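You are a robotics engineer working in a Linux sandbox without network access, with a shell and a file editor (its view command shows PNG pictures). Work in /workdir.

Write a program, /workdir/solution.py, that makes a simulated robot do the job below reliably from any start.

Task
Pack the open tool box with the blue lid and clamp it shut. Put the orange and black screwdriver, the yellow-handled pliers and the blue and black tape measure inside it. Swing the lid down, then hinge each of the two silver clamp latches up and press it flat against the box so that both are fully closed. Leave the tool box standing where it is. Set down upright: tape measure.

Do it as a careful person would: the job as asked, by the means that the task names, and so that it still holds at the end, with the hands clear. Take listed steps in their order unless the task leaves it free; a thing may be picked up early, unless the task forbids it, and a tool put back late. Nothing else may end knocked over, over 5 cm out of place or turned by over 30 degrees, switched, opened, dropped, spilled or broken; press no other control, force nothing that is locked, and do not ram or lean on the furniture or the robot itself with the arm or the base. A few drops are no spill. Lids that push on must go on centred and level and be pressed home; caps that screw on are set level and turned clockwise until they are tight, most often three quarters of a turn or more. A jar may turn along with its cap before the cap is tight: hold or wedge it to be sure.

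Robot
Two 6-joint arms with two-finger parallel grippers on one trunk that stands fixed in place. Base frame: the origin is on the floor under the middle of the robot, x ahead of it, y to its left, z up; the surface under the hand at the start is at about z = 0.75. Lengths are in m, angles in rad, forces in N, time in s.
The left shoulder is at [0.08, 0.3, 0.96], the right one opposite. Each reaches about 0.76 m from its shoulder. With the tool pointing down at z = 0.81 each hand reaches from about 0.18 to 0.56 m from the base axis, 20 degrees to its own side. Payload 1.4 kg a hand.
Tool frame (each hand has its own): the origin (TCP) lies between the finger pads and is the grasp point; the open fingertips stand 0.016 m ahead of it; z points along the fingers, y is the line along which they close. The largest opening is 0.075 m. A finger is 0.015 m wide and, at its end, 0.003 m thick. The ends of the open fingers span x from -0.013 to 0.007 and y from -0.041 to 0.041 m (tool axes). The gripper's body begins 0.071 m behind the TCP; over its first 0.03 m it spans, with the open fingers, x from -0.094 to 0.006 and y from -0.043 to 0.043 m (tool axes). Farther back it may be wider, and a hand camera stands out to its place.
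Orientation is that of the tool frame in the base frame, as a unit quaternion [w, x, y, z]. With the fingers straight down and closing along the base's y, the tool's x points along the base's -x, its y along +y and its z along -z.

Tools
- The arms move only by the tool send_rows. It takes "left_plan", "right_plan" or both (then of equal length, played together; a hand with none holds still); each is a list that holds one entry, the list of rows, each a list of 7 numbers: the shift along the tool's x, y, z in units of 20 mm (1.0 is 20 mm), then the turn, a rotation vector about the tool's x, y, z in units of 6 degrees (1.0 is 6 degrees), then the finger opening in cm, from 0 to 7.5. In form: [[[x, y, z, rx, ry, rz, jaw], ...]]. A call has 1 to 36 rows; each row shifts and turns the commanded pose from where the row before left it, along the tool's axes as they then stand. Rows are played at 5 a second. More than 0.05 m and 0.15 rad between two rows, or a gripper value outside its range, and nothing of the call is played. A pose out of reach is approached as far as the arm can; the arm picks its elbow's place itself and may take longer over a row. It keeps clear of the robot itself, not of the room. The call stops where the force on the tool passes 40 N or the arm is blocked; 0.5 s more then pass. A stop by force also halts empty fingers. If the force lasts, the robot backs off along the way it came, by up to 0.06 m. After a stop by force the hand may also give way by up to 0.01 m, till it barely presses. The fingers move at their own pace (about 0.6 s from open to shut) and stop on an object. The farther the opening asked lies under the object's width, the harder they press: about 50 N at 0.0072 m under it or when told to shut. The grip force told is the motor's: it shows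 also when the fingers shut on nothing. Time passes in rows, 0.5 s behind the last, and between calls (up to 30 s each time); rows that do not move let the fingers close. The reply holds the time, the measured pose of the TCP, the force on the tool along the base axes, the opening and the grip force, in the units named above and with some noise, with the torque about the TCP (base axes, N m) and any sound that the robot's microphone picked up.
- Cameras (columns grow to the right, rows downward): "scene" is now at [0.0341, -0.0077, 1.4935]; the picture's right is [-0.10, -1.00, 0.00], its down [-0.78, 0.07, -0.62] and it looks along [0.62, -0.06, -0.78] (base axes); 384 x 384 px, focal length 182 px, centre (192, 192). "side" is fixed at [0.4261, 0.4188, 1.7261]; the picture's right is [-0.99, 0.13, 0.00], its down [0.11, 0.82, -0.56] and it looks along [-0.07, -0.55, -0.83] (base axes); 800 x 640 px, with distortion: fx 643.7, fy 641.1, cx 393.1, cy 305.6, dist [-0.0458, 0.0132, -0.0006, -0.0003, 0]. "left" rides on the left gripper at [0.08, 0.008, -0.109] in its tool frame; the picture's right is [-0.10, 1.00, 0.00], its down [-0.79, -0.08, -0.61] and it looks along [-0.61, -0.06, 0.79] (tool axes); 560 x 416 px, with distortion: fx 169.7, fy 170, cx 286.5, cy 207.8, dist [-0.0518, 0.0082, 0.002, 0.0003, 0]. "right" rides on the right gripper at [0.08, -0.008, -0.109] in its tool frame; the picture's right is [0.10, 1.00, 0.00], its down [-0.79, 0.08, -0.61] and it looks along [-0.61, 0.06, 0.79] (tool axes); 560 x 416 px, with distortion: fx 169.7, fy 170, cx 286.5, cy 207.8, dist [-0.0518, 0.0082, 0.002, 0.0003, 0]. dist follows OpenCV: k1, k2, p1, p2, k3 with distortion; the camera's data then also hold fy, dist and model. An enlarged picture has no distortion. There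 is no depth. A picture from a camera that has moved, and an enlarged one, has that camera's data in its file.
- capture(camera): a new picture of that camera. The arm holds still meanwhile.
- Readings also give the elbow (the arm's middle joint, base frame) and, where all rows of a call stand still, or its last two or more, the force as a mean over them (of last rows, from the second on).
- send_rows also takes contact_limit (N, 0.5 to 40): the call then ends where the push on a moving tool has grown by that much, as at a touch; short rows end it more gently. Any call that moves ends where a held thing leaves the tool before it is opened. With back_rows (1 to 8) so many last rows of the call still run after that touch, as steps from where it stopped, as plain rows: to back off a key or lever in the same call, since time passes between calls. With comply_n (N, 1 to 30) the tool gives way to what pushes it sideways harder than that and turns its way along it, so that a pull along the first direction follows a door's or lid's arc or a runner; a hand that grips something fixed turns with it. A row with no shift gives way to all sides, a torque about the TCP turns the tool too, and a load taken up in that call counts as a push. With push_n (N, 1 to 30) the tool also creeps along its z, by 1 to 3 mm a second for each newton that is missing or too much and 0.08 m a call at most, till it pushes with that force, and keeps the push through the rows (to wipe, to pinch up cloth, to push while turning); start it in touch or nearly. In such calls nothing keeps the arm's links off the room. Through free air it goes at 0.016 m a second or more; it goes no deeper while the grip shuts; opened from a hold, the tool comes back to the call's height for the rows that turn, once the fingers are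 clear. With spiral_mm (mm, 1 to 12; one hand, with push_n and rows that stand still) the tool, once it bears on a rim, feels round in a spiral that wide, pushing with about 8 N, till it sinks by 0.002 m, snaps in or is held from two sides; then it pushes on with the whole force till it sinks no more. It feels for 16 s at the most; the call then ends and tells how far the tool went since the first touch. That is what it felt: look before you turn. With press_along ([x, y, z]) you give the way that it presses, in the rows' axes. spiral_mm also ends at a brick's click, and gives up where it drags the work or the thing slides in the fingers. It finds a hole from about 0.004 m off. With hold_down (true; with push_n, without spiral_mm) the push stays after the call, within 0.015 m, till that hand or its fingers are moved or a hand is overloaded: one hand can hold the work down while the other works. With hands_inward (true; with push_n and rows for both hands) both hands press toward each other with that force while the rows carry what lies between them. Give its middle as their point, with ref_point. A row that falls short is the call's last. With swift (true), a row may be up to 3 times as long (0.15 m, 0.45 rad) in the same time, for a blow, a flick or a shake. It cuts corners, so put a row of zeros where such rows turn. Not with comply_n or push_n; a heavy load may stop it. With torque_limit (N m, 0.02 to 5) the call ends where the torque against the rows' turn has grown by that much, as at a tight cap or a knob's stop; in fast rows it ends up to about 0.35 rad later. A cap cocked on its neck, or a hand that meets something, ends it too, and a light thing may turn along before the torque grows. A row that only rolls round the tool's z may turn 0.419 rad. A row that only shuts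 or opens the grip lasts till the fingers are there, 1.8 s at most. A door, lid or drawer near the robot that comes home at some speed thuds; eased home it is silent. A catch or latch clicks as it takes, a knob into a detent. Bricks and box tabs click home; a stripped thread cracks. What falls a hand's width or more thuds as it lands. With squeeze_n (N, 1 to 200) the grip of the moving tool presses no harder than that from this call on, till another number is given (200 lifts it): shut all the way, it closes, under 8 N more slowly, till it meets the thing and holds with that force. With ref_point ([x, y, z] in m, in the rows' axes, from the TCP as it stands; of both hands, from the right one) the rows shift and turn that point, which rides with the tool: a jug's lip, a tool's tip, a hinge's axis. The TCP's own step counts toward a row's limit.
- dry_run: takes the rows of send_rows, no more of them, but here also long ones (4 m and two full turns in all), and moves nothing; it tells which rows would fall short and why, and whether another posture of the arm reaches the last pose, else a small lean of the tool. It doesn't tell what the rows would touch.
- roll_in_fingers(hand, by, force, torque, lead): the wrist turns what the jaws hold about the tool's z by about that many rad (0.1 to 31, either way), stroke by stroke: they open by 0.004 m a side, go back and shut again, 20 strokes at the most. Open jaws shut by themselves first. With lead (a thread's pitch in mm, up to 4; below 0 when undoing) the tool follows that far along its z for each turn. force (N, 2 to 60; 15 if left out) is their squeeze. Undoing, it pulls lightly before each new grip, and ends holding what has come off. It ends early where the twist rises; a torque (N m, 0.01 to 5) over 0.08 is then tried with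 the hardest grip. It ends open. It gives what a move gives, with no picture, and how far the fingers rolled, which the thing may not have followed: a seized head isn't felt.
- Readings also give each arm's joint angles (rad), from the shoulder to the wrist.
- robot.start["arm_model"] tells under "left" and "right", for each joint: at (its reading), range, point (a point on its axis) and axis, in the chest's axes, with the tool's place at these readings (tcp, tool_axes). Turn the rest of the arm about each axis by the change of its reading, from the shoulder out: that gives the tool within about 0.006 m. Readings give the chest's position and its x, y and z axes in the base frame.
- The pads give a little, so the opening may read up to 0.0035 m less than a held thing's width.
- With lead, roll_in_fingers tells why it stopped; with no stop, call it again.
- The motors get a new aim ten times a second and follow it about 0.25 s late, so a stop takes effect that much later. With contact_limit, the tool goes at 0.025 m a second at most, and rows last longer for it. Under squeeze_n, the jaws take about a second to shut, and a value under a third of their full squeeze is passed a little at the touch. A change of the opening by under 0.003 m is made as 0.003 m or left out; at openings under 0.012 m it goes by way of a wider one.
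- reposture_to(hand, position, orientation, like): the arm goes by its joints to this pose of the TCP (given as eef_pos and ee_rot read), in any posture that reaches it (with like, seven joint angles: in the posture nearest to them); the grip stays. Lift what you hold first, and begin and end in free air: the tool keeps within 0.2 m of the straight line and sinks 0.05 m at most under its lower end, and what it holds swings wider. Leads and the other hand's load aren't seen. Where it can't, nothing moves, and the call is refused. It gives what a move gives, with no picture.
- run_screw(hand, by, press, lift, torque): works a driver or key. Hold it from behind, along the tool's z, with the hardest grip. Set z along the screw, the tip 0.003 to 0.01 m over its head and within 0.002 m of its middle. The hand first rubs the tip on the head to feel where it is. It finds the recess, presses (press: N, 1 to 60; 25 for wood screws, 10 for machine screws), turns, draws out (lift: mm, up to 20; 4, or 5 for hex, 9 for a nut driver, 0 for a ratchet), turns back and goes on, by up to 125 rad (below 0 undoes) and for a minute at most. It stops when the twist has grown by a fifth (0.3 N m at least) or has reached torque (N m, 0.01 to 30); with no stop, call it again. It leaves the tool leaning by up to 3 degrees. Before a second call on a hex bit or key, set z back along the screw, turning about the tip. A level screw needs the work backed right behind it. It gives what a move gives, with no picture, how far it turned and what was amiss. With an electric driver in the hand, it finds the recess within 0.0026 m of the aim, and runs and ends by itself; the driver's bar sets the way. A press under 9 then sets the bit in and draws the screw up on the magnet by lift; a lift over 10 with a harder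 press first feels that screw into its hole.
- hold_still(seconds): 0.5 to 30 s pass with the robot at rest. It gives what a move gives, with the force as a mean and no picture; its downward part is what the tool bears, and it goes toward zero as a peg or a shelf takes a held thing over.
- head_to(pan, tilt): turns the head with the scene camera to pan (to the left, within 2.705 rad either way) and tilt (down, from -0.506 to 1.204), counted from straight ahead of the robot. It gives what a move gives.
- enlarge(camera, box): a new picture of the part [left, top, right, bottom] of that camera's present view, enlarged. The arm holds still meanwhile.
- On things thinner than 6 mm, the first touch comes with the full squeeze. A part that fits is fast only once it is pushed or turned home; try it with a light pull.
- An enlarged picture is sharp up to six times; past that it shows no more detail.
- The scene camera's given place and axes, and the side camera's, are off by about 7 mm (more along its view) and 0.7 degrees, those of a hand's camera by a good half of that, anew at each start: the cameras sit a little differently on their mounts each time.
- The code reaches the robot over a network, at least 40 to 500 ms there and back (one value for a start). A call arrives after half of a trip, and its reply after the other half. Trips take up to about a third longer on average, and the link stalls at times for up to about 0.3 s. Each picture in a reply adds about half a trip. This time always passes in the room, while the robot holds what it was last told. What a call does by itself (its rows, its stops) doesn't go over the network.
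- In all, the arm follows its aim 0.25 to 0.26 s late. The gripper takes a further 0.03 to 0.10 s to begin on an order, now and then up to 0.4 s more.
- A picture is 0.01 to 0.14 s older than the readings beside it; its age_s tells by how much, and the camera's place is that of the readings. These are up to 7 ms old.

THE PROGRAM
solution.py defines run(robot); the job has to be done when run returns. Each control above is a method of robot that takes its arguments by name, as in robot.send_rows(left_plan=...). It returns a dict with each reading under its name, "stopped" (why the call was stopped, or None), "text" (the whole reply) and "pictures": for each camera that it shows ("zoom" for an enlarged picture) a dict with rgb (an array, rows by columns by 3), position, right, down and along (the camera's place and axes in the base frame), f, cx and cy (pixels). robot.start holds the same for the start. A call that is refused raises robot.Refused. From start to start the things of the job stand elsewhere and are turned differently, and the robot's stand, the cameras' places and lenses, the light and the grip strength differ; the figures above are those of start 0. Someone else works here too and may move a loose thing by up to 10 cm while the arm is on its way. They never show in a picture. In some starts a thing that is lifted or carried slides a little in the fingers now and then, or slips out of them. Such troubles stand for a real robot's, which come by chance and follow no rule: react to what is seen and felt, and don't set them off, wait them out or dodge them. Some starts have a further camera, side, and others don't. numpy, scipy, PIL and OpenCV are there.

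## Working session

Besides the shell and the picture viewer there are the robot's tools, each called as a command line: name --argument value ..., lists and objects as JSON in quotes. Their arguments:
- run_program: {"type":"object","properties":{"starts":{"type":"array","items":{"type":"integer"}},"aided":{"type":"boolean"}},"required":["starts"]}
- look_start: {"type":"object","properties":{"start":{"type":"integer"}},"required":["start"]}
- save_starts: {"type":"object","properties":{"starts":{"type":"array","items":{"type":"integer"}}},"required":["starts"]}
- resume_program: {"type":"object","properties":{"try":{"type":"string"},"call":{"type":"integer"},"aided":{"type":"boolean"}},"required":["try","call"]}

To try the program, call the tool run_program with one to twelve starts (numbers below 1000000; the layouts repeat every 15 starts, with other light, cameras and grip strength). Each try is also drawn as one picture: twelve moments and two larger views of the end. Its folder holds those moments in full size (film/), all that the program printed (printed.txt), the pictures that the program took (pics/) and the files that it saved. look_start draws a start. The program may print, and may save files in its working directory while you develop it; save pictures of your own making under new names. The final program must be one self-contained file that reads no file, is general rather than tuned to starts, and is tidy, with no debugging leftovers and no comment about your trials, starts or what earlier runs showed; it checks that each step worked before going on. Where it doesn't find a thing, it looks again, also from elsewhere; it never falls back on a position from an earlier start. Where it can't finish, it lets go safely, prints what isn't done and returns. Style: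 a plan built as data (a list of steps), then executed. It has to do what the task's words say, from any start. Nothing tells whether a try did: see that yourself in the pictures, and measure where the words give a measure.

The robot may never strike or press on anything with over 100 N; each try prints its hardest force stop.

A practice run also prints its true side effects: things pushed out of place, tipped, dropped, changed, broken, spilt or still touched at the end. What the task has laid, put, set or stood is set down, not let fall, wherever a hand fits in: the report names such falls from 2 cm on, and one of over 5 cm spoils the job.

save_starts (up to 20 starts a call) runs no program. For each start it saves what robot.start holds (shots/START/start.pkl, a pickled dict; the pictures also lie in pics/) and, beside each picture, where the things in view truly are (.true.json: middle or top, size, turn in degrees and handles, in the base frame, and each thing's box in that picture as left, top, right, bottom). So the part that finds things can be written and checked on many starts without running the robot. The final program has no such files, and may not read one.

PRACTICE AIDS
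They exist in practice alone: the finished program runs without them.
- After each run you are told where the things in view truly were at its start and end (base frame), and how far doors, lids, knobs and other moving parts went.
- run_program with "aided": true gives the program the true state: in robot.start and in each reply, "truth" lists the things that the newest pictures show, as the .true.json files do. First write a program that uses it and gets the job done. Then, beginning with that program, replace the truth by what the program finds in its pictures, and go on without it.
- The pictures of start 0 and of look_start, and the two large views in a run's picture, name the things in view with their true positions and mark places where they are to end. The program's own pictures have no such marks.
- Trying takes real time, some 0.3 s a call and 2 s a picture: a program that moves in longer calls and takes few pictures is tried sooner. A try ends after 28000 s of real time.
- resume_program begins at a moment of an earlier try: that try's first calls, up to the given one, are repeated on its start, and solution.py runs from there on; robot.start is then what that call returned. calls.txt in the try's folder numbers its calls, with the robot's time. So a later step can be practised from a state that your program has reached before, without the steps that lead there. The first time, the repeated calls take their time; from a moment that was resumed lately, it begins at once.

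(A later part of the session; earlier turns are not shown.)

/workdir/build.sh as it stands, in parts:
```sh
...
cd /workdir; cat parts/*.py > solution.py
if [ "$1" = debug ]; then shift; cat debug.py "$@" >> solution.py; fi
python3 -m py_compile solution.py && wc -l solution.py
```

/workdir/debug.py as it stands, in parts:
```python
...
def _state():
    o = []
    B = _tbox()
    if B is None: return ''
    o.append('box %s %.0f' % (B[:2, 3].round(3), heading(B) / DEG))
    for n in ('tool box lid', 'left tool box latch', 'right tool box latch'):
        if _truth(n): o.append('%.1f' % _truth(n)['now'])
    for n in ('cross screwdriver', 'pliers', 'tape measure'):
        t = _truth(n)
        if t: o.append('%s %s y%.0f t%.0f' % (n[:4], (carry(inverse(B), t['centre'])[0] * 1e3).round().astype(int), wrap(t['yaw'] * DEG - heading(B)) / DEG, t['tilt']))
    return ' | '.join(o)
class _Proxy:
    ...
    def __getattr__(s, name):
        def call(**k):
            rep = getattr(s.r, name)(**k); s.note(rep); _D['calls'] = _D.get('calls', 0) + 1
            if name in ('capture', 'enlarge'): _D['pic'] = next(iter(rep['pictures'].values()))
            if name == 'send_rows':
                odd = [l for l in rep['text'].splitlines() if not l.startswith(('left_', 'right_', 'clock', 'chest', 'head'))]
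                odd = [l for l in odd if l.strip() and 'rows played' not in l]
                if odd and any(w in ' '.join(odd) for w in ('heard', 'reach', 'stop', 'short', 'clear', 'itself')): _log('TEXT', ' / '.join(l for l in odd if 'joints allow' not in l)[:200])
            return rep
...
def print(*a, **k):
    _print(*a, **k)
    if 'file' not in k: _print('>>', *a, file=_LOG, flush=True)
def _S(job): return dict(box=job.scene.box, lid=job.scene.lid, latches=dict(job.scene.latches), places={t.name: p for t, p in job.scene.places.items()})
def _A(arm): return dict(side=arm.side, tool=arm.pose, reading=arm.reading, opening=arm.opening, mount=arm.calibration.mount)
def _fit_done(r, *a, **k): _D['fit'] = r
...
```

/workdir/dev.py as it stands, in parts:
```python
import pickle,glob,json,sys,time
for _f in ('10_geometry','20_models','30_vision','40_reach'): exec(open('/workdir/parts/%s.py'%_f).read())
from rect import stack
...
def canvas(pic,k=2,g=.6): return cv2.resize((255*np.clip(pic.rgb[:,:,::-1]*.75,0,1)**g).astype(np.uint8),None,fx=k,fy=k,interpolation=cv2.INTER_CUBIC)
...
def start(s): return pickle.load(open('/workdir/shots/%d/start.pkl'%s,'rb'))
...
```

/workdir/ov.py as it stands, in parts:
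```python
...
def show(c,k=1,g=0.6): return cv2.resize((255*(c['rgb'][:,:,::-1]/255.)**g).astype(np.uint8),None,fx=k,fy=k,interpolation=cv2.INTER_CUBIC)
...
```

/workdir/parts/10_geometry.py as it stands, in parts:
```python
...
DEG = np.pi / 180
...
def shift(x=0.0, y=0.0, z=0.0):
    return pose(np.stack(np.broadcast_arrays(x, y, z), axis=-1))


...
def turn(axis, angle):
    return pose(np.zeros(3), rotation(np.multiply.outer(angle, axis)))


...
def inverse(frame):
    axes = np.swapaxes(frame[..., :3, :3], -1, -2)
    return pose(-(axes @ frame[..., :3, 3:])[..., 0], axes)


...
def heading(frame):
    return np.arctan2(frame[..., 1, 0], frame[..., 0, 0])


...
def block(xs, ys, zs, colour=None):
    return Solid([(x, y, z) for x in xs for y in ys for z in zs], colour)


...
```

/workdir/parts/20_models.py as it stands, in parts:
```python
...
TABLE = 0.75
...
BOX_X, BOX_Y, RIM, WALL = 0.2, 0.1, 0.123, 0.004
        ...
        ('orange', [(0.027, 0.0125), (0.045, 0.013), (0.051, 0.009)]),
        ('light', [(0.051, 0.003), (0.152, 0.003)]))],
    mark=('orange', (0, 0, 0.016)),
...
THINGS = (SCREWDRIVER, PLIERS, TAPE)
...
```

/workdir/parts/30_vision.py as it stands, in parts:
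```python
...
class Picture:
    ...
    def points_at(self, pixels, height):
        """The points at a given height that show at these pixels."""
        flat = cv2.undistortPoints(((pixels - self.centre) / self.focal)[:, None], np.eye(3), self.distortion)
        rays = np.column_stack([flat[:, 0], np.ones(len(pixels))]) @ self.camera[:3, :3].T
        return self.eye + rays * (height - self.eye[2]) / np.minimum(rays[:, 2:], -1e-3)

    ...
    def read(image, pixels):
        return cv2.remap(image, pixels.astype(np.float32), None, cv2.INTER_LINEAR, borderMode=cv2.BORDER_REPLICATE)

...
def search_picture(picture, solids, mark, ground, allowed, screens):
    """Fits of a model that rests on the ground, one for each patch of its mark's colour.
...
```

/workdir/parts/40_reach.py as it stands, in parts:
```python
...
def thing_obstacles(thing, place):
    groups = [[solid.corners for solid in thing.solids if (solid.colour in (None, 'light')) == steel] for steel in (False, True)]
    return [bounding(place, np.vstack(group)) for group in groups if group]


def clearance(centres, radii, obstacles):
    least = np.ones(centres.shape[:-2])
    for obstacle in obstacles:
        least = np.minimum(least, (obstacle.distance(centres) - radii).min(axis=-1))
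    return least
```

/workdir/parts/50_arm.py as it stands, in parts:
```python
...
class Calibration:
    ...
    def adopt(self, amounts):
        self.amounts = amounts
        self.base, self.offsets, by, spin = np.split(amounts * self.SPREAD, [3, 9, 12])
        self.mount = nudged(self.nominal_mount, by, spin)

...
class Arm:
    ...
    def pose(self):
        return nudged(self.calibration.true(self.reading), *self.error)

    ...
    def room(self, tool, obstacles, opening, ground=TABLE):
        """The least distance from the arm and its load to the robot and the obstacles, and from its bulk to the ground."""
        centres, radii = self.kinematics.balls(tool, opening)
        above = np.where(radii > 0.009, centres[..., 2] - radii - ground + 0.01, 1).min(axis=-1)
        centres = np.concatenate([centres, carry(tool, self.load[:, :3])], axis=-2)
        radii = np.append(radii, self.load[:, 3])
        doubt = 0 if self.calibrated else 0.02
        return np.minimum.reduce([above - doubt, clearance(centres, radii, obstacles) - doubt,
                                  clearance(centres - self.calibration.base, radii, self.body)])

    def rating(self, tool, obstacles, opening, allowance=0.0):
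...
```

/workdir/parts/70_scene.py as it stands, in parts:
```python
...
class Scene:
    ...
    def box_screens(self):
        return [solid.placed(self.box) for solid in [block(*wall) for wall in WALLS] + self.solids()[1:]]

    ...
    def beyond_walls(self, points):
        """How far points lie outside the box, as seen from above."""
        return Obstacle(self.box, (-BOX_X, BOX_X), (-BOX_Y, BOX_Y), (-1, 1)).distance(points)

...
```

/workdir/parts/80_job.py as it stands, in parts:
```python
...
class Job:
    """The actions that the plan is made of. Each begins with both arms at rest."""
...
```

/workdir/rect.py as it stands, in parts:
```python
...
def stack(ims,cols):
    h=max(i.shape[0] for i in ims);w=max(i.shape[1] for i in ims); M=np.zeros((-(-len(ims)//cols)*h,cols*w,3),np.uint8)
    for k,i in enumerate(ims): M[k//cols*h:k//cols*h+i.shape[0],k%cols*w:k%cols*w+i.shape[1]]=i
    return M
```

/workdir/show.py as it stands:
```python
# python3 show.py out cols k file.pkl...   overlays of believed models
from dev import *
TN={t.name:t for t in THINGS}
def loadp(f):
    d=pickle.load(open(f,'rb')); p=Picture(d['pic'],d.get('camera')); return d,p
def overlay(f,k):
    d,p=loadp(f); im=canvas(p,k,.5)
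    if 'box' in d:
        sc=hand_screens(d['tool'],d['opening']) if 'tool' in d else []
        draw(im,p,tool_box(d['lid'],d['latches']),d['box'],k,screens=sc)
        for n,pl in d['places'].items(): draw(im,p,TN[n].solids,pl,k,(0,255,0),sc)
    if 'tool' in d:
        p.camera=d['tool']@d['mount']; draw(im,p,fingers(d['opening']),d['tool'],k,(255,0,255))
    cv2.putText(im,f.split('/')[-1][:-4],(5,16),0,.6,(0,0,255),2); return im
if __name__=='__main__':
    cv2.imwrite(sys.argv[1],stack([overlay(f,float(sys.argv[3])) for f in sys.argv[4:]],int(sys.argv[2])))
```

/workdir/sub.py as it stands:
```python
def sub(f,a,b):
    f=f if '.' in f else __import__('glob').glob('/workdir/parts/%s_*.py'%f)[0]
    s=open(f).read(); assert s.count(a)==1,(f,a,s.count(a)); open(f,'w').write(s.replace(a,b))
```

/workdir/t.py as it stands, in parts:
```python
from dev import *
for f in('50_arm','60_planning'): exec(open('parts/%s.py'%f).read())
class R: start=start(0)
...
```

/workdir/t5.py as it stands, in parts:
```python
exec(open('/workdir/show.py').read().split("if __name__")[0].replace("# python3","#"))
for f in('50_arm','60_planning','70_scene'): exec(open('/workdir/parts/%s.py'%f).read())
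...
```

run_program --starts '[0,2,3,5,6,7]' --aided true

```text
start 0: the program ran to its end; ended at 228 s after 101 calls; force stops 1, the hardest at 40 N; side effects: none; picture: runs/019_start0/film.png
truly, at the start (base frame, m): cross screwdriver middle [0.247, -0.177, 0.765], turned -135.0 degrees; tool box top [0.552, -0.198, 0.754], turned -45.0 degrees; pliers middle [0.524, 0.111, 0.758], turned -135.0 degrees; tape measure middle [0.389, -0.035, 0.783], turned -135.0 degrees; tool box lid middle [0.671, -0.078, 0.965], turned to 105.0 degrees (shut 0.0, open 105.0); left tool box latch middle [0.377, -0.214, 0.832], turned to 90.0 degrees (shut 0.0, open 90.0); right tool box latch middle [0.535, -0.373, 0.832], turned to 90.0 degrees (shut 0.0, open 90.0); tool box middle [0.548, -0.201, 0.811], turned -45.0 degrees; test lamp switch middle [0.428, -0.585, 0.779], turned to 7.0 degrees (shut -7.0, open 7.0); violet test lamp middle [0.46, -0.582, 0.792], turned 97.0 degrees; violet test lamp cord middle [0.18, -0.65, 0.756]
truly, at the end (base frame, m): cross screwdriver middle [0.596, -0.19, 0.762], turned -44.0 degrees; tool box top [0.552, -0.198, 0.754], turned -45.0 degrees; pliers middle [0.524, 0.111, 0.758], turned -135.0 degrees; tape measure middle [0.389, -0.035, 0.783], turned -135.0 degrees; tool box lid middle [0.671, -0.079, 0.965], turned to 105.0 degrees (shut 0.0, open 105.0); left tool box latch middle [0.377, -0.214, 0.832], turned to 90.0 degrees (shut 0.0, open 90.0); right tool box latch middle [0.535, -0.373, 0.832], turned to 90.0 degrees (shut 0.0, open 90.0); test lamp switch middle [0.428, -0.585, 0.779], turned to 7.0 degrees (shut -7.0, open 7.0); violet test lamp middle [0.46, -0.582, 0.792], turned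 97.0 degrees; tool box middle [0.548, -0.201, 0.811], turned -45.0 degrees; tracker power switch middle [0.35, -0.704, 0.8], turned to -7.0 degrees (shut -7.0, open 7.0); violet test lamp cord middle [0.18, -0.65, 0.756]; log key middle [0.315, -0.739, 0.798], slid to -0.0 (shut 0.0, open 0.005); calibration key middle [0.279, -0.774, 0.798], slid to -0.0 (shut 0.0, open 0.005)
truly, parts that move: tool box lid turns from 0 (shut) to 105 (open) degrees: 105 at the start, 105 to 105 on the way, 105 at the end; left tool box latch turns from 0 (shut) to 90 (open) degrees: 90 at the start, 90 to 90 on the way, 90 at the end; right tool box latch turns from 0 (shut) to 90 (open) degrees: 90 at the start, 90 to 90 on the way, 90 at the end; test lamp switch turns from -7 (shut) to 7 (open) degrees: 7 at the start, 7 to 7 on the way, 7 at the end; tracker power switch turns from -7 (shut) to 7 (open) degrees: -7 at the start, -7 to -7 on the way, -7 at the end; log key slides from 0 (shut) to 5 (open) mm: -0 at the start, -0 to -0 on the way, -0 at the end; calibration key slides from 0 (shut) to 5 (open) mm: -0 at the start, -0 to -0 on the way, -0 at the end; record key slides from 0 (shut) to 5 (open) mm: -0 at the start, -0 to -0 on the way, -0 at the end
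While trying to put the screwdriver in the box: the right arm stopped: stopped in row 1 (right hand): the force on the tool passed its limit at 40 N (the readings are from after the stop); the commanded pose is now the measured one.
While trying to put the screwdriver in the box: the screwdriver is nowhere to be seen.
While trying to put the screwdriver in the box: the screwdriver is nowhere to be seen.
While trying to put the screwdriver in the box: the screwdriver is nowhere to be seen.
While trying to put the screwdriver in the box: the screwdriver is nowhere to be seen.
Not done: put the screwdriver in the box; put the pliers in the box; put the tape measure in the box; swing the lid down; hinge the left latch up; press the left latch flat; hinge the right latch up; press the right latch flat.

start 2: the program ran to its end; ended at 210 s after 92 calls; force stops 0; side effects: none; picture: runs/019_start2/film.png
truly, at the start (base frame, m): cross screwdriver middle [0.283, -0.071, 0.765], turned -135.0 degrees; tool box top [0.587, -0.092, 0.754], turned -45.0 degrees; pliers middle [0.56, 0.217, 0.758], turned -135.0 degrees; tape measure middle [0.424, 0.071, 0.783], turned -135.0 degrees; tool box lid middle [0.706, 0.028, 0.965], turned to 105.0 degrees (shut 0.0, open 105.0); left tool box latch middle [0.412, -0.108, 0.832], turned to 90.0 degrees (shut 0.0, open 90.0); right tool box latch middle [0.571, -0.267, 0.832], turned to 90.0 degrees (shut 0.0, open 90.0); test lamp switch middle [0.464, -0.479, 0.779], turned to 7.0 degrees (shut -7.0, open 7.0); violet test lamp middle [0.495, -0.475, 0.792], turned 97.0 degrees; tool box middle [0.584, -0.095, 0.811], turned -45.0 degrees; tracker power switch middle [0.386, -0.598, 0.8], turned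 to -7.0 degrees (shut -7.0, open 7.0); violet test lamp cord middle [0.216, -0.544, 0.756]; record key middle [0.279, -0.704, 0.798], slid to -0.0 (shut 0.0, open 0.005)
truly, at the end (base frame, m): cross screwdriver middle [0.643, -0.116, 0.769], turned -43.0 degrees; tool box top [0.587, -0.092, 0.754], turned -45.0 degrees; pliers middle [0.56, 0.217, 0.758], turned -135.0 degrees; tape measure middle [0.424, 0.071, 0.783], turned -135.0 degrees; tool box lid middle [0.706, 0.027, 0.965], turned to 105.0 degrees (shut 0.0, open 105.0); left tool box latch middle [0.412, -0.108, 0.832], turned to 90.0 degrees (shut 0.0, open 90.0); right tool box latch middle [0.571, -0.267, 0.832], turned to 90.0 degrees (shut 0.0, open 90.0); test lamp switch middle [0.464, -0.479, 0.779], turned to 7.0 degrees (shut -7.0, open 7.0); violet test lamp middle [0.495, -0.475, 0.792], turned 97.0 degrees; tracker power switch middle [0.386, -0.598, 0.8], turned to -7.0 degrees (shut -7.0, open 7.0); violet test lamp cord middle [0.216, -0.544, 0.756]; log key middle [0.35, -0.633, 0.798], slid to -0.0 (shut 0.0, open 0.005); calibration key middle [0.315, -0.668, 0.798], slid to -0.0 (shut 0.0, open 0.005); record key middle [0.279, -0.704, 0.798], slid to -0.0 (shut 0.0, open 0.005); tool box middle [0.584, -0.095, 0.811], turned -45.0 degrees
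truly, parts that move: tool box lid turns from 0 (shut) to 105 (open) degrees: 105 at the start, 105 to 105 on the way, 105 at the end; left tool box latch turns from 0 (shut) to 90 (open) degrees: 90 at the start, 90 to 90 on the way, 90 at the end; right tool box latch turns from 0 (shut) to 90 (open) degrees: 90 at the start, 90 to 90 on the way, 90 at the end; test lamp switch turns from -7 (shut) to 7 (open) degrees: 7 at the start, 7 to 7 on the way, 7 at the end; tracker power switch turns from -7 (shut) to 7 (open) degrees: -7 at the start, -7 to -7 on the way, -7 at the end; record key slides from 0 (shut) to 5 (open) mm: -0 at the start, -0 to -0 on the way, -0 at the end; log key slides from 0 (shut) to 5 (open) mm: -0 at the start, -0 to -0 on the way, -0 at the end; calibration key slides from 0 (shut) to 5 (open) mm: -0 at the start, -0 to -0 on the way, -0 at the end
While trying to put the screwdriver in the box: the screwdriver is not where it was.
While trying to put the screwdriver in the box: the screwdriver is nowhere to be seen.
While trying to put the screwdriver in the box: the screwdriver is nowhere to be seen.
While trying to put the screwdriver in the box: the screwdriver is nowhere to be seen.
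While trying to put the screwdriver in the box: the screwdriver is nowhere to be seen.
Not done: put the screwdriver in the box; put the pliers in the box; put the tape measure in the box; swing the lid down; hinge the left latch up; press the left latch flat; hinge the right latch up; press the right latch flat.

start 3: the program ran to its end; ended at 529 s after 287 calls; force stops 0; side effects: none; picture: runs/019_start3/film.png
truly, at the start (base frame, m): cross screwdriver middle [0.318, -0.035, 0.765], turned -135.0 degrees; tool box top [0.622, -0.057, 0.754], turned -45.0 degrees; pliers middle [0.595, 0.252, 0.758], turned -135.0 degrees; tape measure middle [0.459, 0.107, 0.783], turned -135.0 degrees; tool box lid middle [0.742, 0.063, 0.965], turned to 105.0 degrees (shut 0.0, open 105.0); left tool box latch middle [0.448, -0.073, 0.832], turned to 90.0 degrees (shut 0.0, open 90.0); right tool box latch middle [0.606, -0.231, 0.832], turned to 90.0 degrees (shut 0.0, open 90.0); test lamp switch middle [0.499, -0.444, 0.779], turned to 7.0 degrees (shut -7.0, open 7.0); violet test lamp middle [0.531, -0.44, 0.792], turned 97.0 degrees; tracker power switch middle [0.421, -0.562, 0.8], turned to -7.0 degrees (shut -7.0, open 7.0); violet test lamp cord middle [0.251, -0.509, 0.756]; log key middle [0.385, -0.598, 0.798], slid to -0.0 (shut 0.0, open 0.005); tool box middle [0.619, -0.06, 0.811], turned -45.0 degrees; blue marker box middle [0.633, -0.661, 0.784], turned -147.0 degrees
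truly, at the end (base frame, m): cross screwdriver middle [0.634, -0.017, 0.769], turned 131.0 degrees; tool box top [0.622, -0.058, 0.754], turned -46.0 degrees; pliers middle [0.603, -0.083, 0.762], turned 134.0 degrees; tape measure middle [0.529, 0.019, 0.787], turned 136.0 degrees; tool box lid middle [0.62, -0.06, 0.915], turned to -0.0 degrees (shut 0.0, open 105.0); left tool box latch middle [0.462, -0.058, 0.871], turned to 0.0 degrees (shut 0.0, open 90.0); right tool box latch middle [0.619, -0.218, 0.871], turned to 0.0 degrees (shut 0.0, open 90.0); test lamp switch middle [0.499, -0.444, 0.779], turned to 7.0 degrees (shut -7.0, open 7.0); tracker power switch middle [0.421, -0.562, 0.8], turned to -7.0 degrees (shut -7.0, open 7.0); violet test lamp cord middle [0.251, -0.509, 0.756]; violet test lamp middle [0.531, -0.44, 0.792], turned 97.0 degrees; log key middle [0.385, -0.598, 0.798], slid to -0.0 (shut 0.0, open 0.005); calibration key middle [0.35, -0.633, 0.798], slid to -0.0 (shut 0.0, open 0.005); record key middle [0.315, -0.668, 0.798], slid to -0.0 (shut 0.0, open 0.005); violet test lamp plug middle [0.056, -0.636, 0.825], turned 135.0 degrees; marker tracker plug middle [0.138, -0.718, 0.825], turned 135.0 degrees
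truly, parts that move: tool box lid turns from 0 (shut) to 105 (open) degrees: 105 at the start, -0 to 105 on the way, -0 at the end; left tool box latch turns from 0 (shut) to 90 (open) degrees: 90 at the start, -0 to 90 on the way, 0 at the end; right tool box latch turns from 0 (shut) to 90 (open) degrees: 90 at the start, -0 to 90 on the way, 0 at the end; test lamp switch turns from -7 (shut) to 7 (open) degrees: 7 at the start, 7 to 7 on the way, 7 at the end; tracker power switch turns from -7 (shut) to 7 (open) degrees: -7 at the start, -7 to -7 on the way, -7 at the end; log key slides from 0 (shut) to 5 (open) mm: -0 at the start, -0 to -0 on the way, -0 at the end; calibration key slides from 0 (shut) to 5 (open) mm: -0 at the start, -0 to -0 on the way, -0 at the end; record key slides from 0 (shut) to 5 (open) mm: -0 at the start, -0 to -0 on the way, -0 at the end
The tool box is packed and clamped shut.

start 5: the program ran to its end; ended at 213 s after 86 calls; force stops 0; side effects: none; picture: runs/019_start5/film.png
truly, at the start (base frame, m): cross screwdriver middle [0.318, -0.106, 0.765], turned -135.0 degrees; tool box top [0.622, -0.127, 0.754], turned -45.0 degrees; pliers middle [0.595, 0.182, 0.758], turned -135.0 degrees; tape measure middle [0.459, 0.036, 0.783], turned -135.0 degrees; tool box lid middle [0.742, -0.008, 0.965], turned to 105.0 degrees (shut 0.0, open 105.0); left tool box latch middle [0.448, -0.144, 0.832], turned to 90.0 degrees (shut 0.0, open 90.0); right tool box latch middle [0.606, -0.302, 0.832], turned to 90.0 degrees (shut 0.0, open 90.0); test lamp switch middle [0.499, -0.515, 0.779], turned to 7.0 degrees (shut -7.0, open 7.0); violet test lamp middle [0.531, -0.511, 0.792], turned 97.0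 degrees; tool box middle [0.619, -0.13, 0.811], turned -45.0 degrees; violet test lamp cord middle [0.251, -0.58, 0.756]; tracker power switch middle [0.421, -0.633, 0.8], turned to -7.0 degrees (shut -7.0, open 7.0); log key middle [0.385, -0.668, 0.798], slid to -0.0 (shut 0.0, open 0.005)
truly, at the end (base frame, m): cross screwdriver middle [0.675, -0.089, 0.769], turned 132.0 degrees; tool box top [0.622, -0.127, 0.754], turned -45.0 degrees; pliers middle [0.595, 0.182, 0.758], turned -135.0 degrees; tape measure middle [0.459, 0.036, 0.783], turned -135.0 degrees; tool box lid middle [0.742, -0.008, 0.965], turned to 105.0 degrees (shut 0.0, open 105.0); left tool box latch middle [0.448, -0.144, 0.832], turned to 90.0 degrees (shut 0.0, open 90.0); right tool box latch middle [0.606, -0.302, 0.832], turned to 90.0 degrees (shut 0.0, open 90.0); test lamp switch middle [0.499, -0.515, 0.779], turned to 7.0 degrees (shut -7.0, open 7.0); violet test lamp cord middle [0.251, -0.58, 0.756]; violet test lamp middle [0.531, -0.511, 0.792], turned 97.0 degrees; tracker power switch middle [0.421, -0.633, 0.8], turned to -7.0 degrees (shut -7.0, open 7.0); log key middle [0.385, -0.668, 0.798], slid to -0.0 (shut 0.0, open 0.005); calibration key middle [0.35, -0.704, 0.798], slid to -0.0 (shut 0.0, open 0.005); record key middle [0.315, -0.739, 0.798], slid to -0.0 (shut 0.0, open 0.005); tool box middle [0.619, -0.13, 0.811], turned -45.0 degrees; violet test lamp plug middle [0.056, -0.707, 0.825], turned 135.0 degrees
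truly, parts that move: tool box lid turns from 0 (shut) to 105 (open) degrees: 105 at the start, 105 to 105 on the way, 105 at the end; left tool box latch turns from 0 (shut) to 90 (open) degrees: 90 at the start, 90 to 90 on the way, 90 at the end; right tool box latch turns from 0 (shut) to 90 (open) degrees: 90 at the start, 90 to 90 on the way, 90 at the end; test lamp switch turns from -7 (shut) to 7 (open) degrees: 7 at the start, 7 to 7 on the way, 7 at the end; tracker power switch turns from -7 (shut) to 7 (open) degrees: -7 at the start, -7 to -7 on the way, -7 at the end; log key slides from 0 (shut) to 5 (open) mm: -0 at the start, -0 to -0 on the way, -0 at the end; record key slides from 0 (shut) to 5 (open) mm: -0 at the start, -0 to -0 on the way, -0 at the end; calibration key slides from 0 (shut) to 5 (open) mm: -0 at the start, -0 to -0 on the way, -0 at the end
While trying to put the pliers in the box: the pliers is out of reach.
While trying to put the pliers in the box: the pliers is out of reach.
While trying to put the pliers in the box: the pliers is out of reach.
While trying to put the pliers in the box: the pliers is out of reach.
While trying to put the pliers in the box: the pliers is out of reach.
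While trying to put the pliers in the box: the pliers is out of reach.
Not done: put the pliers in the box; put the tape measure in the box; swing the lid down; hinge the left latch up; press the left latch flat; hinge the right latch up; press the right latch flat.

start 6: the program ran to its end; ended at 233 s after 89 calls; force stops 0; side effects: none; picture: runs/019_start6/film.png
truly, at the start (base frame, m): cross screwdriver middle [0.212, -0.141, 0.765], turned -135.0 degrees; tool box top [0.516, -0.163, 0.754], turned -45.0 degrees; pliers middle [0.489, 0.146, 0.758], turned -135.0 degrees; tape measure middle [0.353, 0.001, 0.783], turned -135.0 degrees; tool box lid middle [0.636, -0.043, 0.965], turned to 105.0 degrees (shut 0.0, open 105.0); left tool box latch middle [0.341, -0.179, 0.832], turned to 90.0 degrees (shut 0.0, open 90.0); right tool box latch middle [0.5, -0.337, 0.832], turned to 90.0 degrees (shut 0.0, open 90.0); tool box middle [0.513, -0.166, 0.811], turned -45.0 degrees; violet test lamp middle [0.425, -0.546, 0.792], turned 97.0 degrees; test lamp switch middle [0.393, -0.55, 0.779], turned to 7.0 degrees (shut -7.0, open 7.0); tracker power switch middle [0.315, -0.668, 0.8], turned to -7.0 degrees (shut -7.0, open 7.0); violet test lamp cord middle [0.145, -0.615, 0.756]; log key middle [0.279, -0.704, 0.798], slid to -0.0 (shut 0.0, open 0.005)
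truly, at the end (base frame, m): cross screwdriver middle [0.596, -0.194, 0.769], turned -49.0 degrees; tool box top [0.516, -0.163, 0.754], turned -45.0 degrees; pliers middle [0.489, 0.146, 0.758], turned -135.0 degrees; tape measure middle [0.353, 0.001, 0.783], turned -135.0 degrees; tool box lid middle [0.636, -0.043, 0.965], turned to 105.0 degrees (shut 0.0, open 105.0); left tool box latch middle [0.342, -0.179, 0.832], turned to 90.0 degrees (shut 0.0, open 90.0); right tool box latch middle [0.5, -0.338, 0.832], turned to 90.0 degrees (shut 0.0, open 90.0); test lamp switch middle [0.393, -0.55, 0.779], turned to 7.0 degrees (shut -7.0, open 7.0); violet test lamp middle [0.425, -0.546, 0.792], turned 97.0 degrees; tracker power switch middle [0.315, -0.668, 0.8], turned to -7.0 degrees (shut -7.0, open 7.0); tool box middle [0.513, -0.166, 0.811], turned -45.0 degrees; log key middle [0.279, -0.704, 0.798], slid to -0.0 (shut 0.0, open 0.005); violet test lamp cord middle [0.145, -0.615, 0.756]; calibration key middle [0.244, -0.739, 0.798], slid to -0.0 (shut 0.0, open 0.005); record key middle [0.209, -0.774, 0.798], slid to -0.0 (shut 0.0, open 0.005)
truly, parts that move: tool box lid turns from 0 (shut) to 105 (open) degrees: 105 at the start, 105 to 105 on the way, 105 at the end; left tool box latch turns from 0 (shut) to 90 (open) degrees: 90 at the start, 90 to 90 on the way, 90 at the end; right tool box latch turns from 0 (shut) to 90 (open) degrees: 90 at the start, 90 to 90 on the way, 90 at the end; test lamp switch turns from -7 (shut) to 7 (open) degrees: 7 at the start, 7 to 7 on the way, 7 at the end; tracker power switch turns from -7 (shut) to 7 (open) degrees: -7 at the start, -7 to -7 on the way, -7 at the end; log key slides from 0 (shut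) to 5 (open) mm: -0 at the start, -0 to -0 on the way, -0 at the end; calibration key slides from 0 (shut) to 5 (open) mm: -0 at the start, -0 to -0 on the way, -0 at the end; mailer box lid turns from 0 (shut) to 125 (open) degrees: -0 at the start, -0 to -0 on the way, -0 at the end
While trying to put the screwdriver in the box: the screwdriver is nowhere to be seen.
While trying to put the screwdriver in the box: the screwdriver is nowhere to be seen.
While trying to put the screwdriver in the box: the screwdriver is nowhere to be seen.
While trying to put the screwdriver in the box: the screwdriver is nowhere to be seen.
While trying to put the screwdriver in the box: the screwdriver is nowhere to be seen.
Not done: put the screwdriver in the box; put the pliers in the box; put the tape measure in the box; swing the lid down; hinge the left latch up; press the left latch flat; hinge the right latch up; press the right latch flat.

start 7: the program ran to its end; ended at 233 s after 98 calls; force stops 0; side effects: none; picture: runs/019_start7/film.png
truly, at the start (base frame, m): cross screwdriver middle [0.283, -0.071, 0.765], turned -135.0 degrees; tool box top [0.587, -0.092, 0.754], turned -45.0 degrees; pliers middle [0.56, 0.217, 0.758], turned -135.0 degrees; tape measure middle [0.424, 0.071, 0.783], turned -135.0 degrees; tool box lid middle [0.706, 0.028, 0.965], turned to 105.0 degrees (shut 0.0, open 105.0); left tool box latch middle [0.412, -0.108, 0.832], turned to 90.0 degrees (shut 0.0, open 90.0); right tool box latch middle [0.571, -0.267, 0.832], turned to 90.0 degrees (shut 0.0, open 90.0); test lamp switch middle [0.464, -0.479, 0.779], turned to 7.0 degrees (shut -7.0, open 7.0); violet test lamp middle [0.495, -0.475, 0.792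], turned 97.0 degrees; tool box middle [0.584, -0.095, 0.811], turned -45.0 degrees; tracker power switch middle [0.386, -0.598, 0.8], turned to -7.0 degrees (shut -7.0, open 7.0); violet test lamp cord middle [0.216, -0.544, 0.756]; record key middle [0.279, -0.704, 0.798], slid to -0.0 (shut 0.0, open 0.005)
truly, at the end (base frame, m): cross screwdriver middle [0.655, -0.071, 0.762], turned -42.0 degrees; tool box top [0.587, -0.092, 0.754], turned -45.0 degrees; pliers middle [0.56, 0.217, 0.758], turned -135.0 degrees; tape measure middle [0.424, 0.071, 0.783], turned -135.0 degrees; tool box lid middle [0.706, 0.028, 0.965], turned to 105.0 degrees (shut 0.0, open 105.0); left tool box latch middle [0.412, -0.108, 0.832], turned to 90.0 degrees (shut 0.0, open 90.0); right tool box latch middle [0.571, -0.267, 0.832], turned to 90.0 degrees (shut 0.0, open 90.0); test lamp switch middle [0.464, -0.479, 0.779], turned to 7.0 degrees (shut -7.0, open 7.0); violet test lamp middle [0.495, -0.475, 0.792], turned 97.0 degrees; tracker power switch middle [0.386, -0.598, 0.8], turned to -7.0 degrees (shut -7.0, open 7.0); log key middle [0.35, -0.633, 0.798], slid to -0.0 (shut 0.0, open 0.005); violet test lamp cord middle [0.216, -0.544, 0.756]; calibration key middle [0.315, -0.668, 0.798], slid to -0.0 (shut 0.0, open 0.005); record key middle [0.279, -0.704, 0.798], slid to -0.0 (shut 0.0, open 0.005); tool box middle [0.584, -0.095, 0.811], turned -45.0 degrees; blue marker box middle [0.598, -0.697, 0.784], turned -147.0 degrees
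truly, parts that move: tool box lid turns from 0 (shut) to 105 (open) degrees: 105 at the start, 105 to 105 on the way, 105 at the end; left tool box latch turns from 0 (shut) to 90 (open) degrees: 90 at the start, 90 to 90 on the way, 90 at the end; right tool box latch turns from 0 (shut) to 90 (open) degrees: 90 at the start, 90 to 90 on the way, 90 at the end; test lamp switch turns from -7 (shut) to 7 (open) degrees: 7 at the start, 7 to 7 on the way, 7 at the end; tracker power switch turns from -7 (shut) to 7 (open) degrees: -7 at the start, -7 to -7 on the way, -7 at the end; record key slides from 0 (shut) to 5 (open) mm: -0 at the start, -0 to -0 on the way, -0 at the end; log key slides from 0 (shut) to 5 (open) mm: -0 at the start, -0 to -0 on the way, -0 at the end; calibration key slides from 0 (shut) to 5 (open) mm: -0 at the start, -0 to -0 on the way, -0 at the end
While trying to put the screwdriver in the box: the screwdriver is not where it was.
While trying to put the screwdriver in the box: the screwdriver is nowhere to be seen.
While trying to put the screwdriver in the box: the screwdriver is nowhere to be seen.
While trying to put the screwdriver in the box: the screwdriver is nowhere to be seen.
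While trying to put the screwdriver in the box: the screwdriver is nowhere to be seen.
Not done: put the screwdriver in the box; put the pliers in the box; put the tape measure in the box; swing the lid down; hinge the left latch up; press the left latch flat; hinge the right latch up; press the right latch flat.
```

```bash
cd /workdir; cat > lg.sh <<'E'
#!/bin/bash
# lg.sh run  : log without calibration noise
awk '/===== put the screw/{p=1} p' runs/$1/log.txt | grep -v "grip 0.075\|find .* True" | cut -c1-${2:-200}
E
chmod +x lg.sh; for s in 0 7; do echo "--- $s"; ./lg.sh 019_start$s | head -30; done; for s in 0 2 5 6 7; do grep learn runs/019_start$s/log.txt | sed -n '7p;14p' | cut -c1-220; done
python3 - <<'E'
exec(open('/workdir/show.py').read().split("if __name__")[0].replace("# python3","#"))
ims=[]
for s in (0,2,5,6,7):
    f=sorted(glob.glob('runs/019_start%d/*_scene.pkl'%s))[-1]; d,p=loadp(f); ims.append(canvas(p,1.3,.5))
cv2.imwrite('v/a.png',stack(ims,3))
E
```

```text
--- 0
[47 140s] ===== put the screwdriver in the box
[47 140s] PLAN screwdriver right rating 1.21 z [-0.62 -0.34 -0.71] y [ 0.32 -0.93  0.16] rest [106  41   4] y179
[49 149s] 022_sight.pkl right sup 0.86 n 98 err [ 1.4 -1.9 -0.6] [ 0.  -0.1 -0.1] 
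[54 155s] 023_sight.pkl right sup 0.62 n 56 err [ 1.5 -0.4 -2.1] [-0.  -0.2 -0. ] 
[59 160s]   lowered mm [-0.3 -0.6  1.7] deg [ 2.2 -0.1 -0.7] aim-read [ -3.  -2. -14.]
[60 161s] TEXT stops so far: 1, the hardest at 40 N / stopped in row 1 (right hand): the force on the tool passed its limit at 40 N (the readings are from after the stop); the commanded pose is now th
>> While trying to put the screwdriver in the box: the right arm stopped: stopped in row 1 (right hand): the force on the tool passed its limit at 40 N (the readings are from after the stop); the comm
[61 167s] TEXT stops so far: 1, the hardest at 40 N
[62 169s] TEXT heard: thud / stops so far: 1, the hardest at 40 N
[63 169s] 024_scene.pkl box [ 0.556 -0.183] -44.1 lid 105 
      TRUE box [ 0.552 -0.198] -45 | 105.0 | 90.0 | 90.0 | cros [ -76 -386    8] y-155 t173 | plie [-238  199    8] y-90 t1 | tape [-231    0   33] y-90 t1
[63 169s]   find tape measure False None
[63 169s] PLAN screwdriver right rating 1.16 z [ 0.18  0.13 -0.97] y [-0.09 -0.98 -0.15] rest [-32  30   4] y-8
[64 176s] TEXT stops so far: 1, the hardest at 40 N
[65 176s] 025_sight.pkl right sup 0.76 n 29 err [1.1 0.9 2.5] [ 0.1 -0.2 -0. ] 
[66 177s] TEXT stops so far: 1, the hardest at 40 N
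[67 178s] TEXT stops so far: 1, the hardest at 40 N
[68 178s] 026_sight.pkl right sup 0.83 n 23 err [1.1 0.9 2.3] [ 0.1 -0.2  0. ] 
[69 180s] TEXT stops so far: 1, the hardest at 40 N
[70 180s] TEXT stops so far: 1, the hardest at 40 N
[71 181s] TEXT stops so far: 1, the hardest at 40 N
[72 182s] TEXT stops so far: 1, the hardest at 40 N
[73 183s] TEXT stops so far: 1, the hardest at 40 N
[74 184s] TEXT stops so far: 1, the hardest at 40 N
[74 184s]   lowered mm [ 1.1 -1.3  6.5] deg [-0.  -0.  -0.7] aim-read [ -5.   8. -21.]
[75 186s] TEXT stops so far: 1, the hardest at 40 N
[75 186s]   grip 0 200 -> 0.0352
[76 187s] TEXT stops so far: 1, the hardest at 40 N
[77 196s] TEXT stops so far: 1, the hardest at 40 N
[78 198s] TEXT stops so far: 1, the hardest at 40 N
--- 7
[48 146s] ===== put the screwdriver in the box
[48 146s] PLAN screwdriver right rating 1.36 z [-0.65 -0.18 -0.74] y [ 0.1  -0.98  0.16] rest [99 46  4] y-173
[50 156s] 022_sight.pkl right sup 0.88 n 72 err [ 1.3 -1.3 -1.6] [-0. -0.  0.] 
[53 159s] 023_sight.pkl right sup 0.77 n 64 err [ 1.5 -0.7 -2. ] [-0.1  0.1 -0.1] 
>> While trying to put the screwdriver in the box: the screwdriver is not where it was.
[56 168s] 024_scene.pkl box [ 0.582 -0.085] -45.1 lid 105 
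      TRUE box [ 0.587 -0.092] -45 | 105.0 | 90.0 | 90.0 | cros [-316 -160   13] y-92 t79 | plie [-238  200    8] y-90 t1 | tape [-231    0   33] y-90 t1
[56 168s] PLAN screwdriver right rating 1.38 z [-0.09 -0.02 -1.  ] y [ 0.23 -0.97 -0.  ] rest [-24  41   4] y-4
[58 177s] 025_sight.pkl right sup 0.62 n 40 err [-2.2  1.6 -0.1] [ 0.  -0.2  0. ] 
[63 181s] 026_sight.pkl right sup 0.86 n 22 err [ 1.2 -1.9  0.2] [-0.  -0.1 -0.1] 
[71 189s]   lowered mm [ 0.7 -0.   1.2] deg [ 0.  -0.2 -0.1] aim-read [  1.  -3. -15.]
[72 191s]   grip 0 200 -> 0.0295
[75 200s] 027_sight.pkl right sup 1.00 n 21 err [1.5 0.7 0.6] [-0.2 -0.2 -0. ] INHAND off [ 5.  6. -3.] tilt 59 vs 22 yaw -43 vs -49
[79 203s] 028_sight.pkl right sup 0.47 n 49 err [0. 0. 0.] [0. 0. 0.] INHAND off [ 6.  7. -3.] tilt 57 vs 25 yaw -42 vs -49
[89 212s]   lowered mm [ 0.7 -1.2  5.7] deg [-0.2 -0.1 -0.1] aim-read [  3.   2. -14.]
[90 213s]   grip 0.049 200 -> 0.0493
[94 224s] 029_scene.pkl box [ 0.582 -0.085] -45.1 lid 105 
      TRUE box [ 0.587 -0.092] -45 | 105.0 | 90.0 | 90.0 | cros [33 63 12] y3 t157 | plie [-238  200    8] y-90 t1 | tape [-231    0   33] y-90 t1
[94 224s]   find screwdriver False None
>> While trying to put the screwdriver in the box: the screwdriver is nowhere to be seen.
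[95 224s] 030_scene.pkl box [ 0.582 -0.085] -45.1 lid 105 
      TRUE box [ 0.587 -0.092] -45 | 105.0 | 90.0 | 90.0 | cros [33 63 12] y3 t157 | plie [-238  200    8] y-90 t1 | tape [-231    0   33] y-90 t1
[95 224s]   find screwdriver False None
>> While trying to put the screwdriver in the box: the screwdriver is nowhere to be seen.
[96 224s] 031_scene.pkl box [ 0.582 -0.085] -45.1 lid 105 
      TRUE box [ 0.587 -0.092] -45 | 105.0 | 90.0 | 90.0 | cros [33 63 12] y3 t157 | plie [-238  200    8] y-90 t1 | tape [-231    0   33] y-90 t1
[96 224s]   find screwdriver False None
>> While trying to put the screwdriver in the box: the screwdriver is nowhere to be seen.
[97 224s] 032_scene.pkl box [ 0.582 -0.085] -45.1 lid 105 
      TRUE box [ 0.587 -0.092] -45 | 105.0 | 90.0 | 90.0 | cros [33 63 12] y3 t157 | plie [-238  200    8] y-90 t1 | tape [-231    0   33] y-90 t1
[24 65s] 010_learn.pkl left True sup 0.84 n 147 fing 0.94 n 63 chg mm [ 1.1 -1.6 -0.1] deg [-0.1 -0.1 -0.1] base [3. 1. 2.] off [-1.4  0.6 -0.1  3.   0.7 -2.5] mnt [-1.5 -0.4  2. ]
[43 131s] 019_learn.pkl right True sup 0.85 n 108 fing 0.93 n 42 chg mm [-3.5  0.7  1.2] deg [-0.   0.1  0.1] base [-3.  8.  8.] off [ 1.4  0.6  0.1 -2.3  1.3 -0.8] mnt [ 2.4 -0.7 -3.1]
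[24 62s] 010_learn.pkl left True sup 0.79 n 126 fing 0.95 n 41 chg mm [ 0.1 -0.5 -0.4] deg [-0.2 -0.   0.1] base [-5.  2.  8.] off [-0.1  0.2  1.1 -3.7  2.2  1.5] mnt [-3.6  1.  -1.2]
[43 121s] 019_learn.pkl right True sup 0.86 n 126 fing 0.93 n 46 chg mm [-1.   0.3 -1. ] deg [ 0.1 -0.2 -0.2] base [30.  4. -0.] off [-0.4  0.4  0.2  4.9 -1.6 -1.9] mnt [-3.5 -1.8  4.4]
[23 62s] 010_learn.pkl left True sup 0.86 n 156 fing 0.98 n 58 chg mm [1.8 1.5 1.8] deg [-0.1 -0.2  0.1] base [0. 8. 0.] off [ 0.5 -0.4  0.2 -4.2  0.7  0.2] mnt [-0.3 -1.5  0.3]
[42 125s] 019_learn.pkl right True sup 0.91 n 144 fing 0.98 n 44 chg mm [-0.9  0.2 -1.6] deg [-0.1  0.  -0. ] base [-3. -4.  9.] off [-0.1  0.3  0.8 -5.7 -1.   4.5] mnt [ 5.9 -1.8 -5. ]
[26 79s] 010_learn.pkl left True sup 0.94 n 119 fing 1.00 n 24 chg mm [1.1 0.2 0.6] deg [-0.1  0.2  0. ] base [11. -0. -3.] off [-0.5  1.  -1.2  3.5  1.2 -0.1] mnt [-5.9  1.   0.1]
[45 146s] 019_learn.pkl right True sup 0.85 n 127 fing 0.92 n 62 chg mm [-1.6  0.4  1. ] deg [ 0.1  0.2 -0.1] base [24.  5.  3.] off [-0.2 -0.   1.1  2.5 -1.  -1.8] mnt [-4.   1.3 -3.6]
[24 68s] 010_learn.pkl left True sup 0.94 n 64 fing 0.97 n 34 chg mm [ 0.  -0.6  1. ] deg [ 0.1 -0.1  0.3] base [-5.  5.  5.] off [-0.5  0.   1.1 -0.4 -0.7 -1.6] mnt [-4.2  1.5 -0. ]
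[44 136s] 019_learn.pkl right True sup 0.86 n 155 fing 0.91 n 53 chg mm [-1.  -1.2 -1.5] deg [0.1 0.1 0.1] base [-12.  16.   8.] off [-0.7  1.   0.  -1.6 -0.  -7. ] mnt [ 1.1  1.6 -3.6]
```

View /workdir/v/a.png

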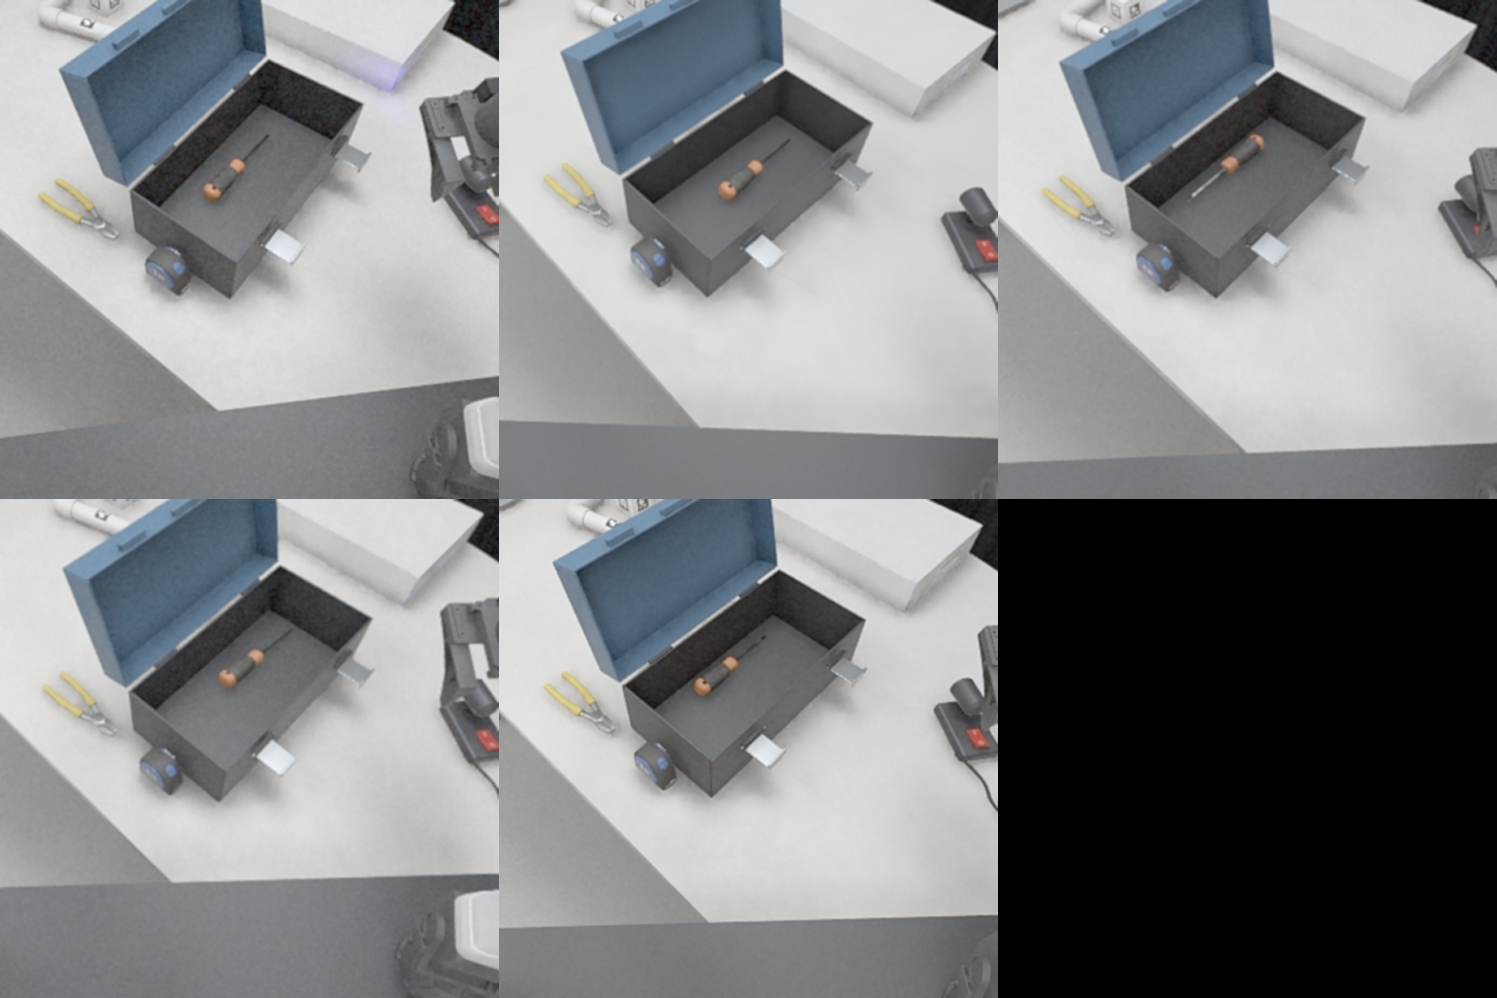

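```bash
cd /workdir; python3 - <<'E'
from sub import sub
sub('20',"('light', [(0.051, 0.003), (0.152, 0.003)])","(None, [(0.051, 0.003), (0.152, 0.003)])")
sub('40',"""if (solid.colour in (None, 'light')) == steel] for steel in (False, True)]""","""if (solid.colour is None) == steel] for steel in (False, True)]""")
sub('50',"""        return np.minimum.reduce([above - doubt, clearance(centres, radii, obstacles) - doubt,
                                  clearance(centres - self.calibration.base, radii, self.body)])
""","""        return np.minimum(above, clearance(centres, radii, obstacles + self.body)) - doubt
""")
sub('debug.py',"mount=arm.calibration.mount)","mount=arm.calibration.mount, amounts=arm.calibration.amounts)")
sub('debug.py',"if l.strip() and 'rows played' not in l]","if l.strip() and 'rows played' not in l and 'stops so far' not in l]")
E
cat > off.py <<'E'
# offline harness: rebuild scene/arms from a *_scene.pkl
exec(open('/workdir/show.py').read().split("if __name__")[0].replace("# python3","#"))
for f in('50_arm','60_planning','70_scene','80_job'): exec(open('/workdir/parts/%s.py'%f).read())
class R0: start=start(0)
def tbox(d):
    lid=d['truth'][('tool box lid','centre')]; ax=np.array(lid['axis']); yaw=np.arctan2(-ax[1],-ax[0])
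    return pose([*lid['pivot'][:2],TABLE])@turn(Z,yaw)@shift(y=-.102)
def rebuild(f):
    d,p=loadp(f); job=Job(R0); sc=job.scene; sc.box,sc.lid,sc.latches,sc.picture=d['box'],d['lid'],d['latches'],p
    sc.places={TN[n]:v for n,v in d['places'].items()}
    for a,h in zip(job.arms,d['hands']):
        a.reading,a.opening,a.calibrated=h['reading'],h['opening'],True
        if 'amounts' in h: a.calibration.adopt(h['amounts'])
    return d,p,job
def rel(B,T): l=inverse(B)@T; return '%s y%.0f'%((l[:3,3]*1e3).round().astype(int),heading(l)/DEG)
E
cat > t5.py <<'E'
from off import *
for s in (0,2,3,5,6,7):
    f=sorted(glob.glob('runs/019_start%d/*_scene.pkl'%s))[0]; d,p=loadp(f)
    f=sorted(glob.glob('runs/019_start%d/*_scene.pkl'%s))[2]; d,p=loadp(f)
    plat=block((-.07,.18),(-.2,.2),(.815,.89),'dark')
    g=p.rgb.mean(2); xs=[]
    for c in (200,240,280):
        col=g[:,c]; r=np.abs(np.diff(col[280:])).argmax()+280.5; xs.append(p.points_at(np.array([[c,r]]),.89)[0,:2].round(3))
    print(s,*xs,'box err',((d['box']-tbox(d))[:2,3]*1e3).round())
for s in (0,2,5,6,7):
    f=sorted(glob.glob('runs/019_start%d/*_scene.pkl'%s))[-1]; d,p,job=rebuild(f); sc=job.scene
    for th in THINGS:
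        fits=[x for g,al in ((TABLE+WALL,lambda q:sc.beyond_walls(q)<0),(TABLE,lambda q:np.abs(sc.beyond_walls(q)-.16)<.17)) for x in search_picture(p,th.solids,th.mark,g,al,sc.box_screens())]
        print(s,th.name,[('%.2f %d '%(x.support,x.count))+rel(sc.box,x.pose) for x in fits])
E
python3 t5.py
```

```text
0 [ 0.158 -0.111] [ 0.159 -0.171] [ 0.16  -0.231] box err [ 4. 15.]
2 [ 0.161 -0.071] [ 0.16  -0.129] [ 0.161 -0.186] box err [7. 6.]
3 [ 0.155 -0.024] [ 0.207 -0.091] [ 0.156 -0.141] box err [ 0. -4.]
5 [ 0.17  -0.078] [ 0.17  -0.134] [ 0.17  -0.191] box err [17.  5.]
6 [ 0.162 -0.115] [ 0.162 -0.177] [ 0.163 -0.24 ] box err [10.  6.]
7 [ 0.151 -0.062] [ 0.15  -0.122] [ 0.15  -0.183] box err [-5.  7.]
0 screwdriver ['0.53 53 [-19  36   4] y0', '0.29 34 [ 185 -375    0] y-24']
0 pliers ['0.93 85 [-230  193    0] y-88']
0 tape measure ['0.00 0 [ 76 351   0] y44', '0.00 0 [339 263   0] y44', '0.00 0 [131 221   0] y44', '0.00 0 [-33 270   0] y44']
2 screwdriver ['0.58 53 [11 22  4] y2', '0.34 58 [ 171 -347    0] y63']
2 pliers ['0.95 77 [-231  198    0] y-89']
2 tape measure ['0.48 95 [-231    2    0] y-89', '0.50 12 [334 242   0] y-82', '0.00 0 [-90 267   0] y45', '0.69 13 [397 300   0] y-79']
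5 screwdriver ['0.60 52 [71 64  4] y1']
5 pliers ['0.93 80 [-230  194    0] y-89']
5 tape measure ['0.00 0 [255 231   0] y45', '0.00 0 [-36 264   0] y45', '0.56 97 [-231    0    0] y-90', '0.00 0 [376 289   0] y45']
6 screwdriver ['0.58 52 [33 38  4] y-4', '0.39 54 [ 171 -345    0] y62']
6 pliers ['0.92 85 [-229  195    0] y-89']
6 tape measure ['0.61 97 [-231   -1    0] y-90', '0.00 0 [104 352   0] y45', '0.00 0 [380 274   0] y45', '0.00 0 [-58 225   0] y45']
7 screwdriver ['0.53 51 [-13  61   4] y-0', '0.32 44 [ 168 -368    0] y143']
7 pliers ['0.94 77 [-229  195    0] y-89']
7 tape measure ['0.55 89 [-230    0    0] y-90', '0.00 0 [254 213   0] y45', '0.00 0 [-80 252   0] y45', '0.00 0 [169 320   0] y45']
```

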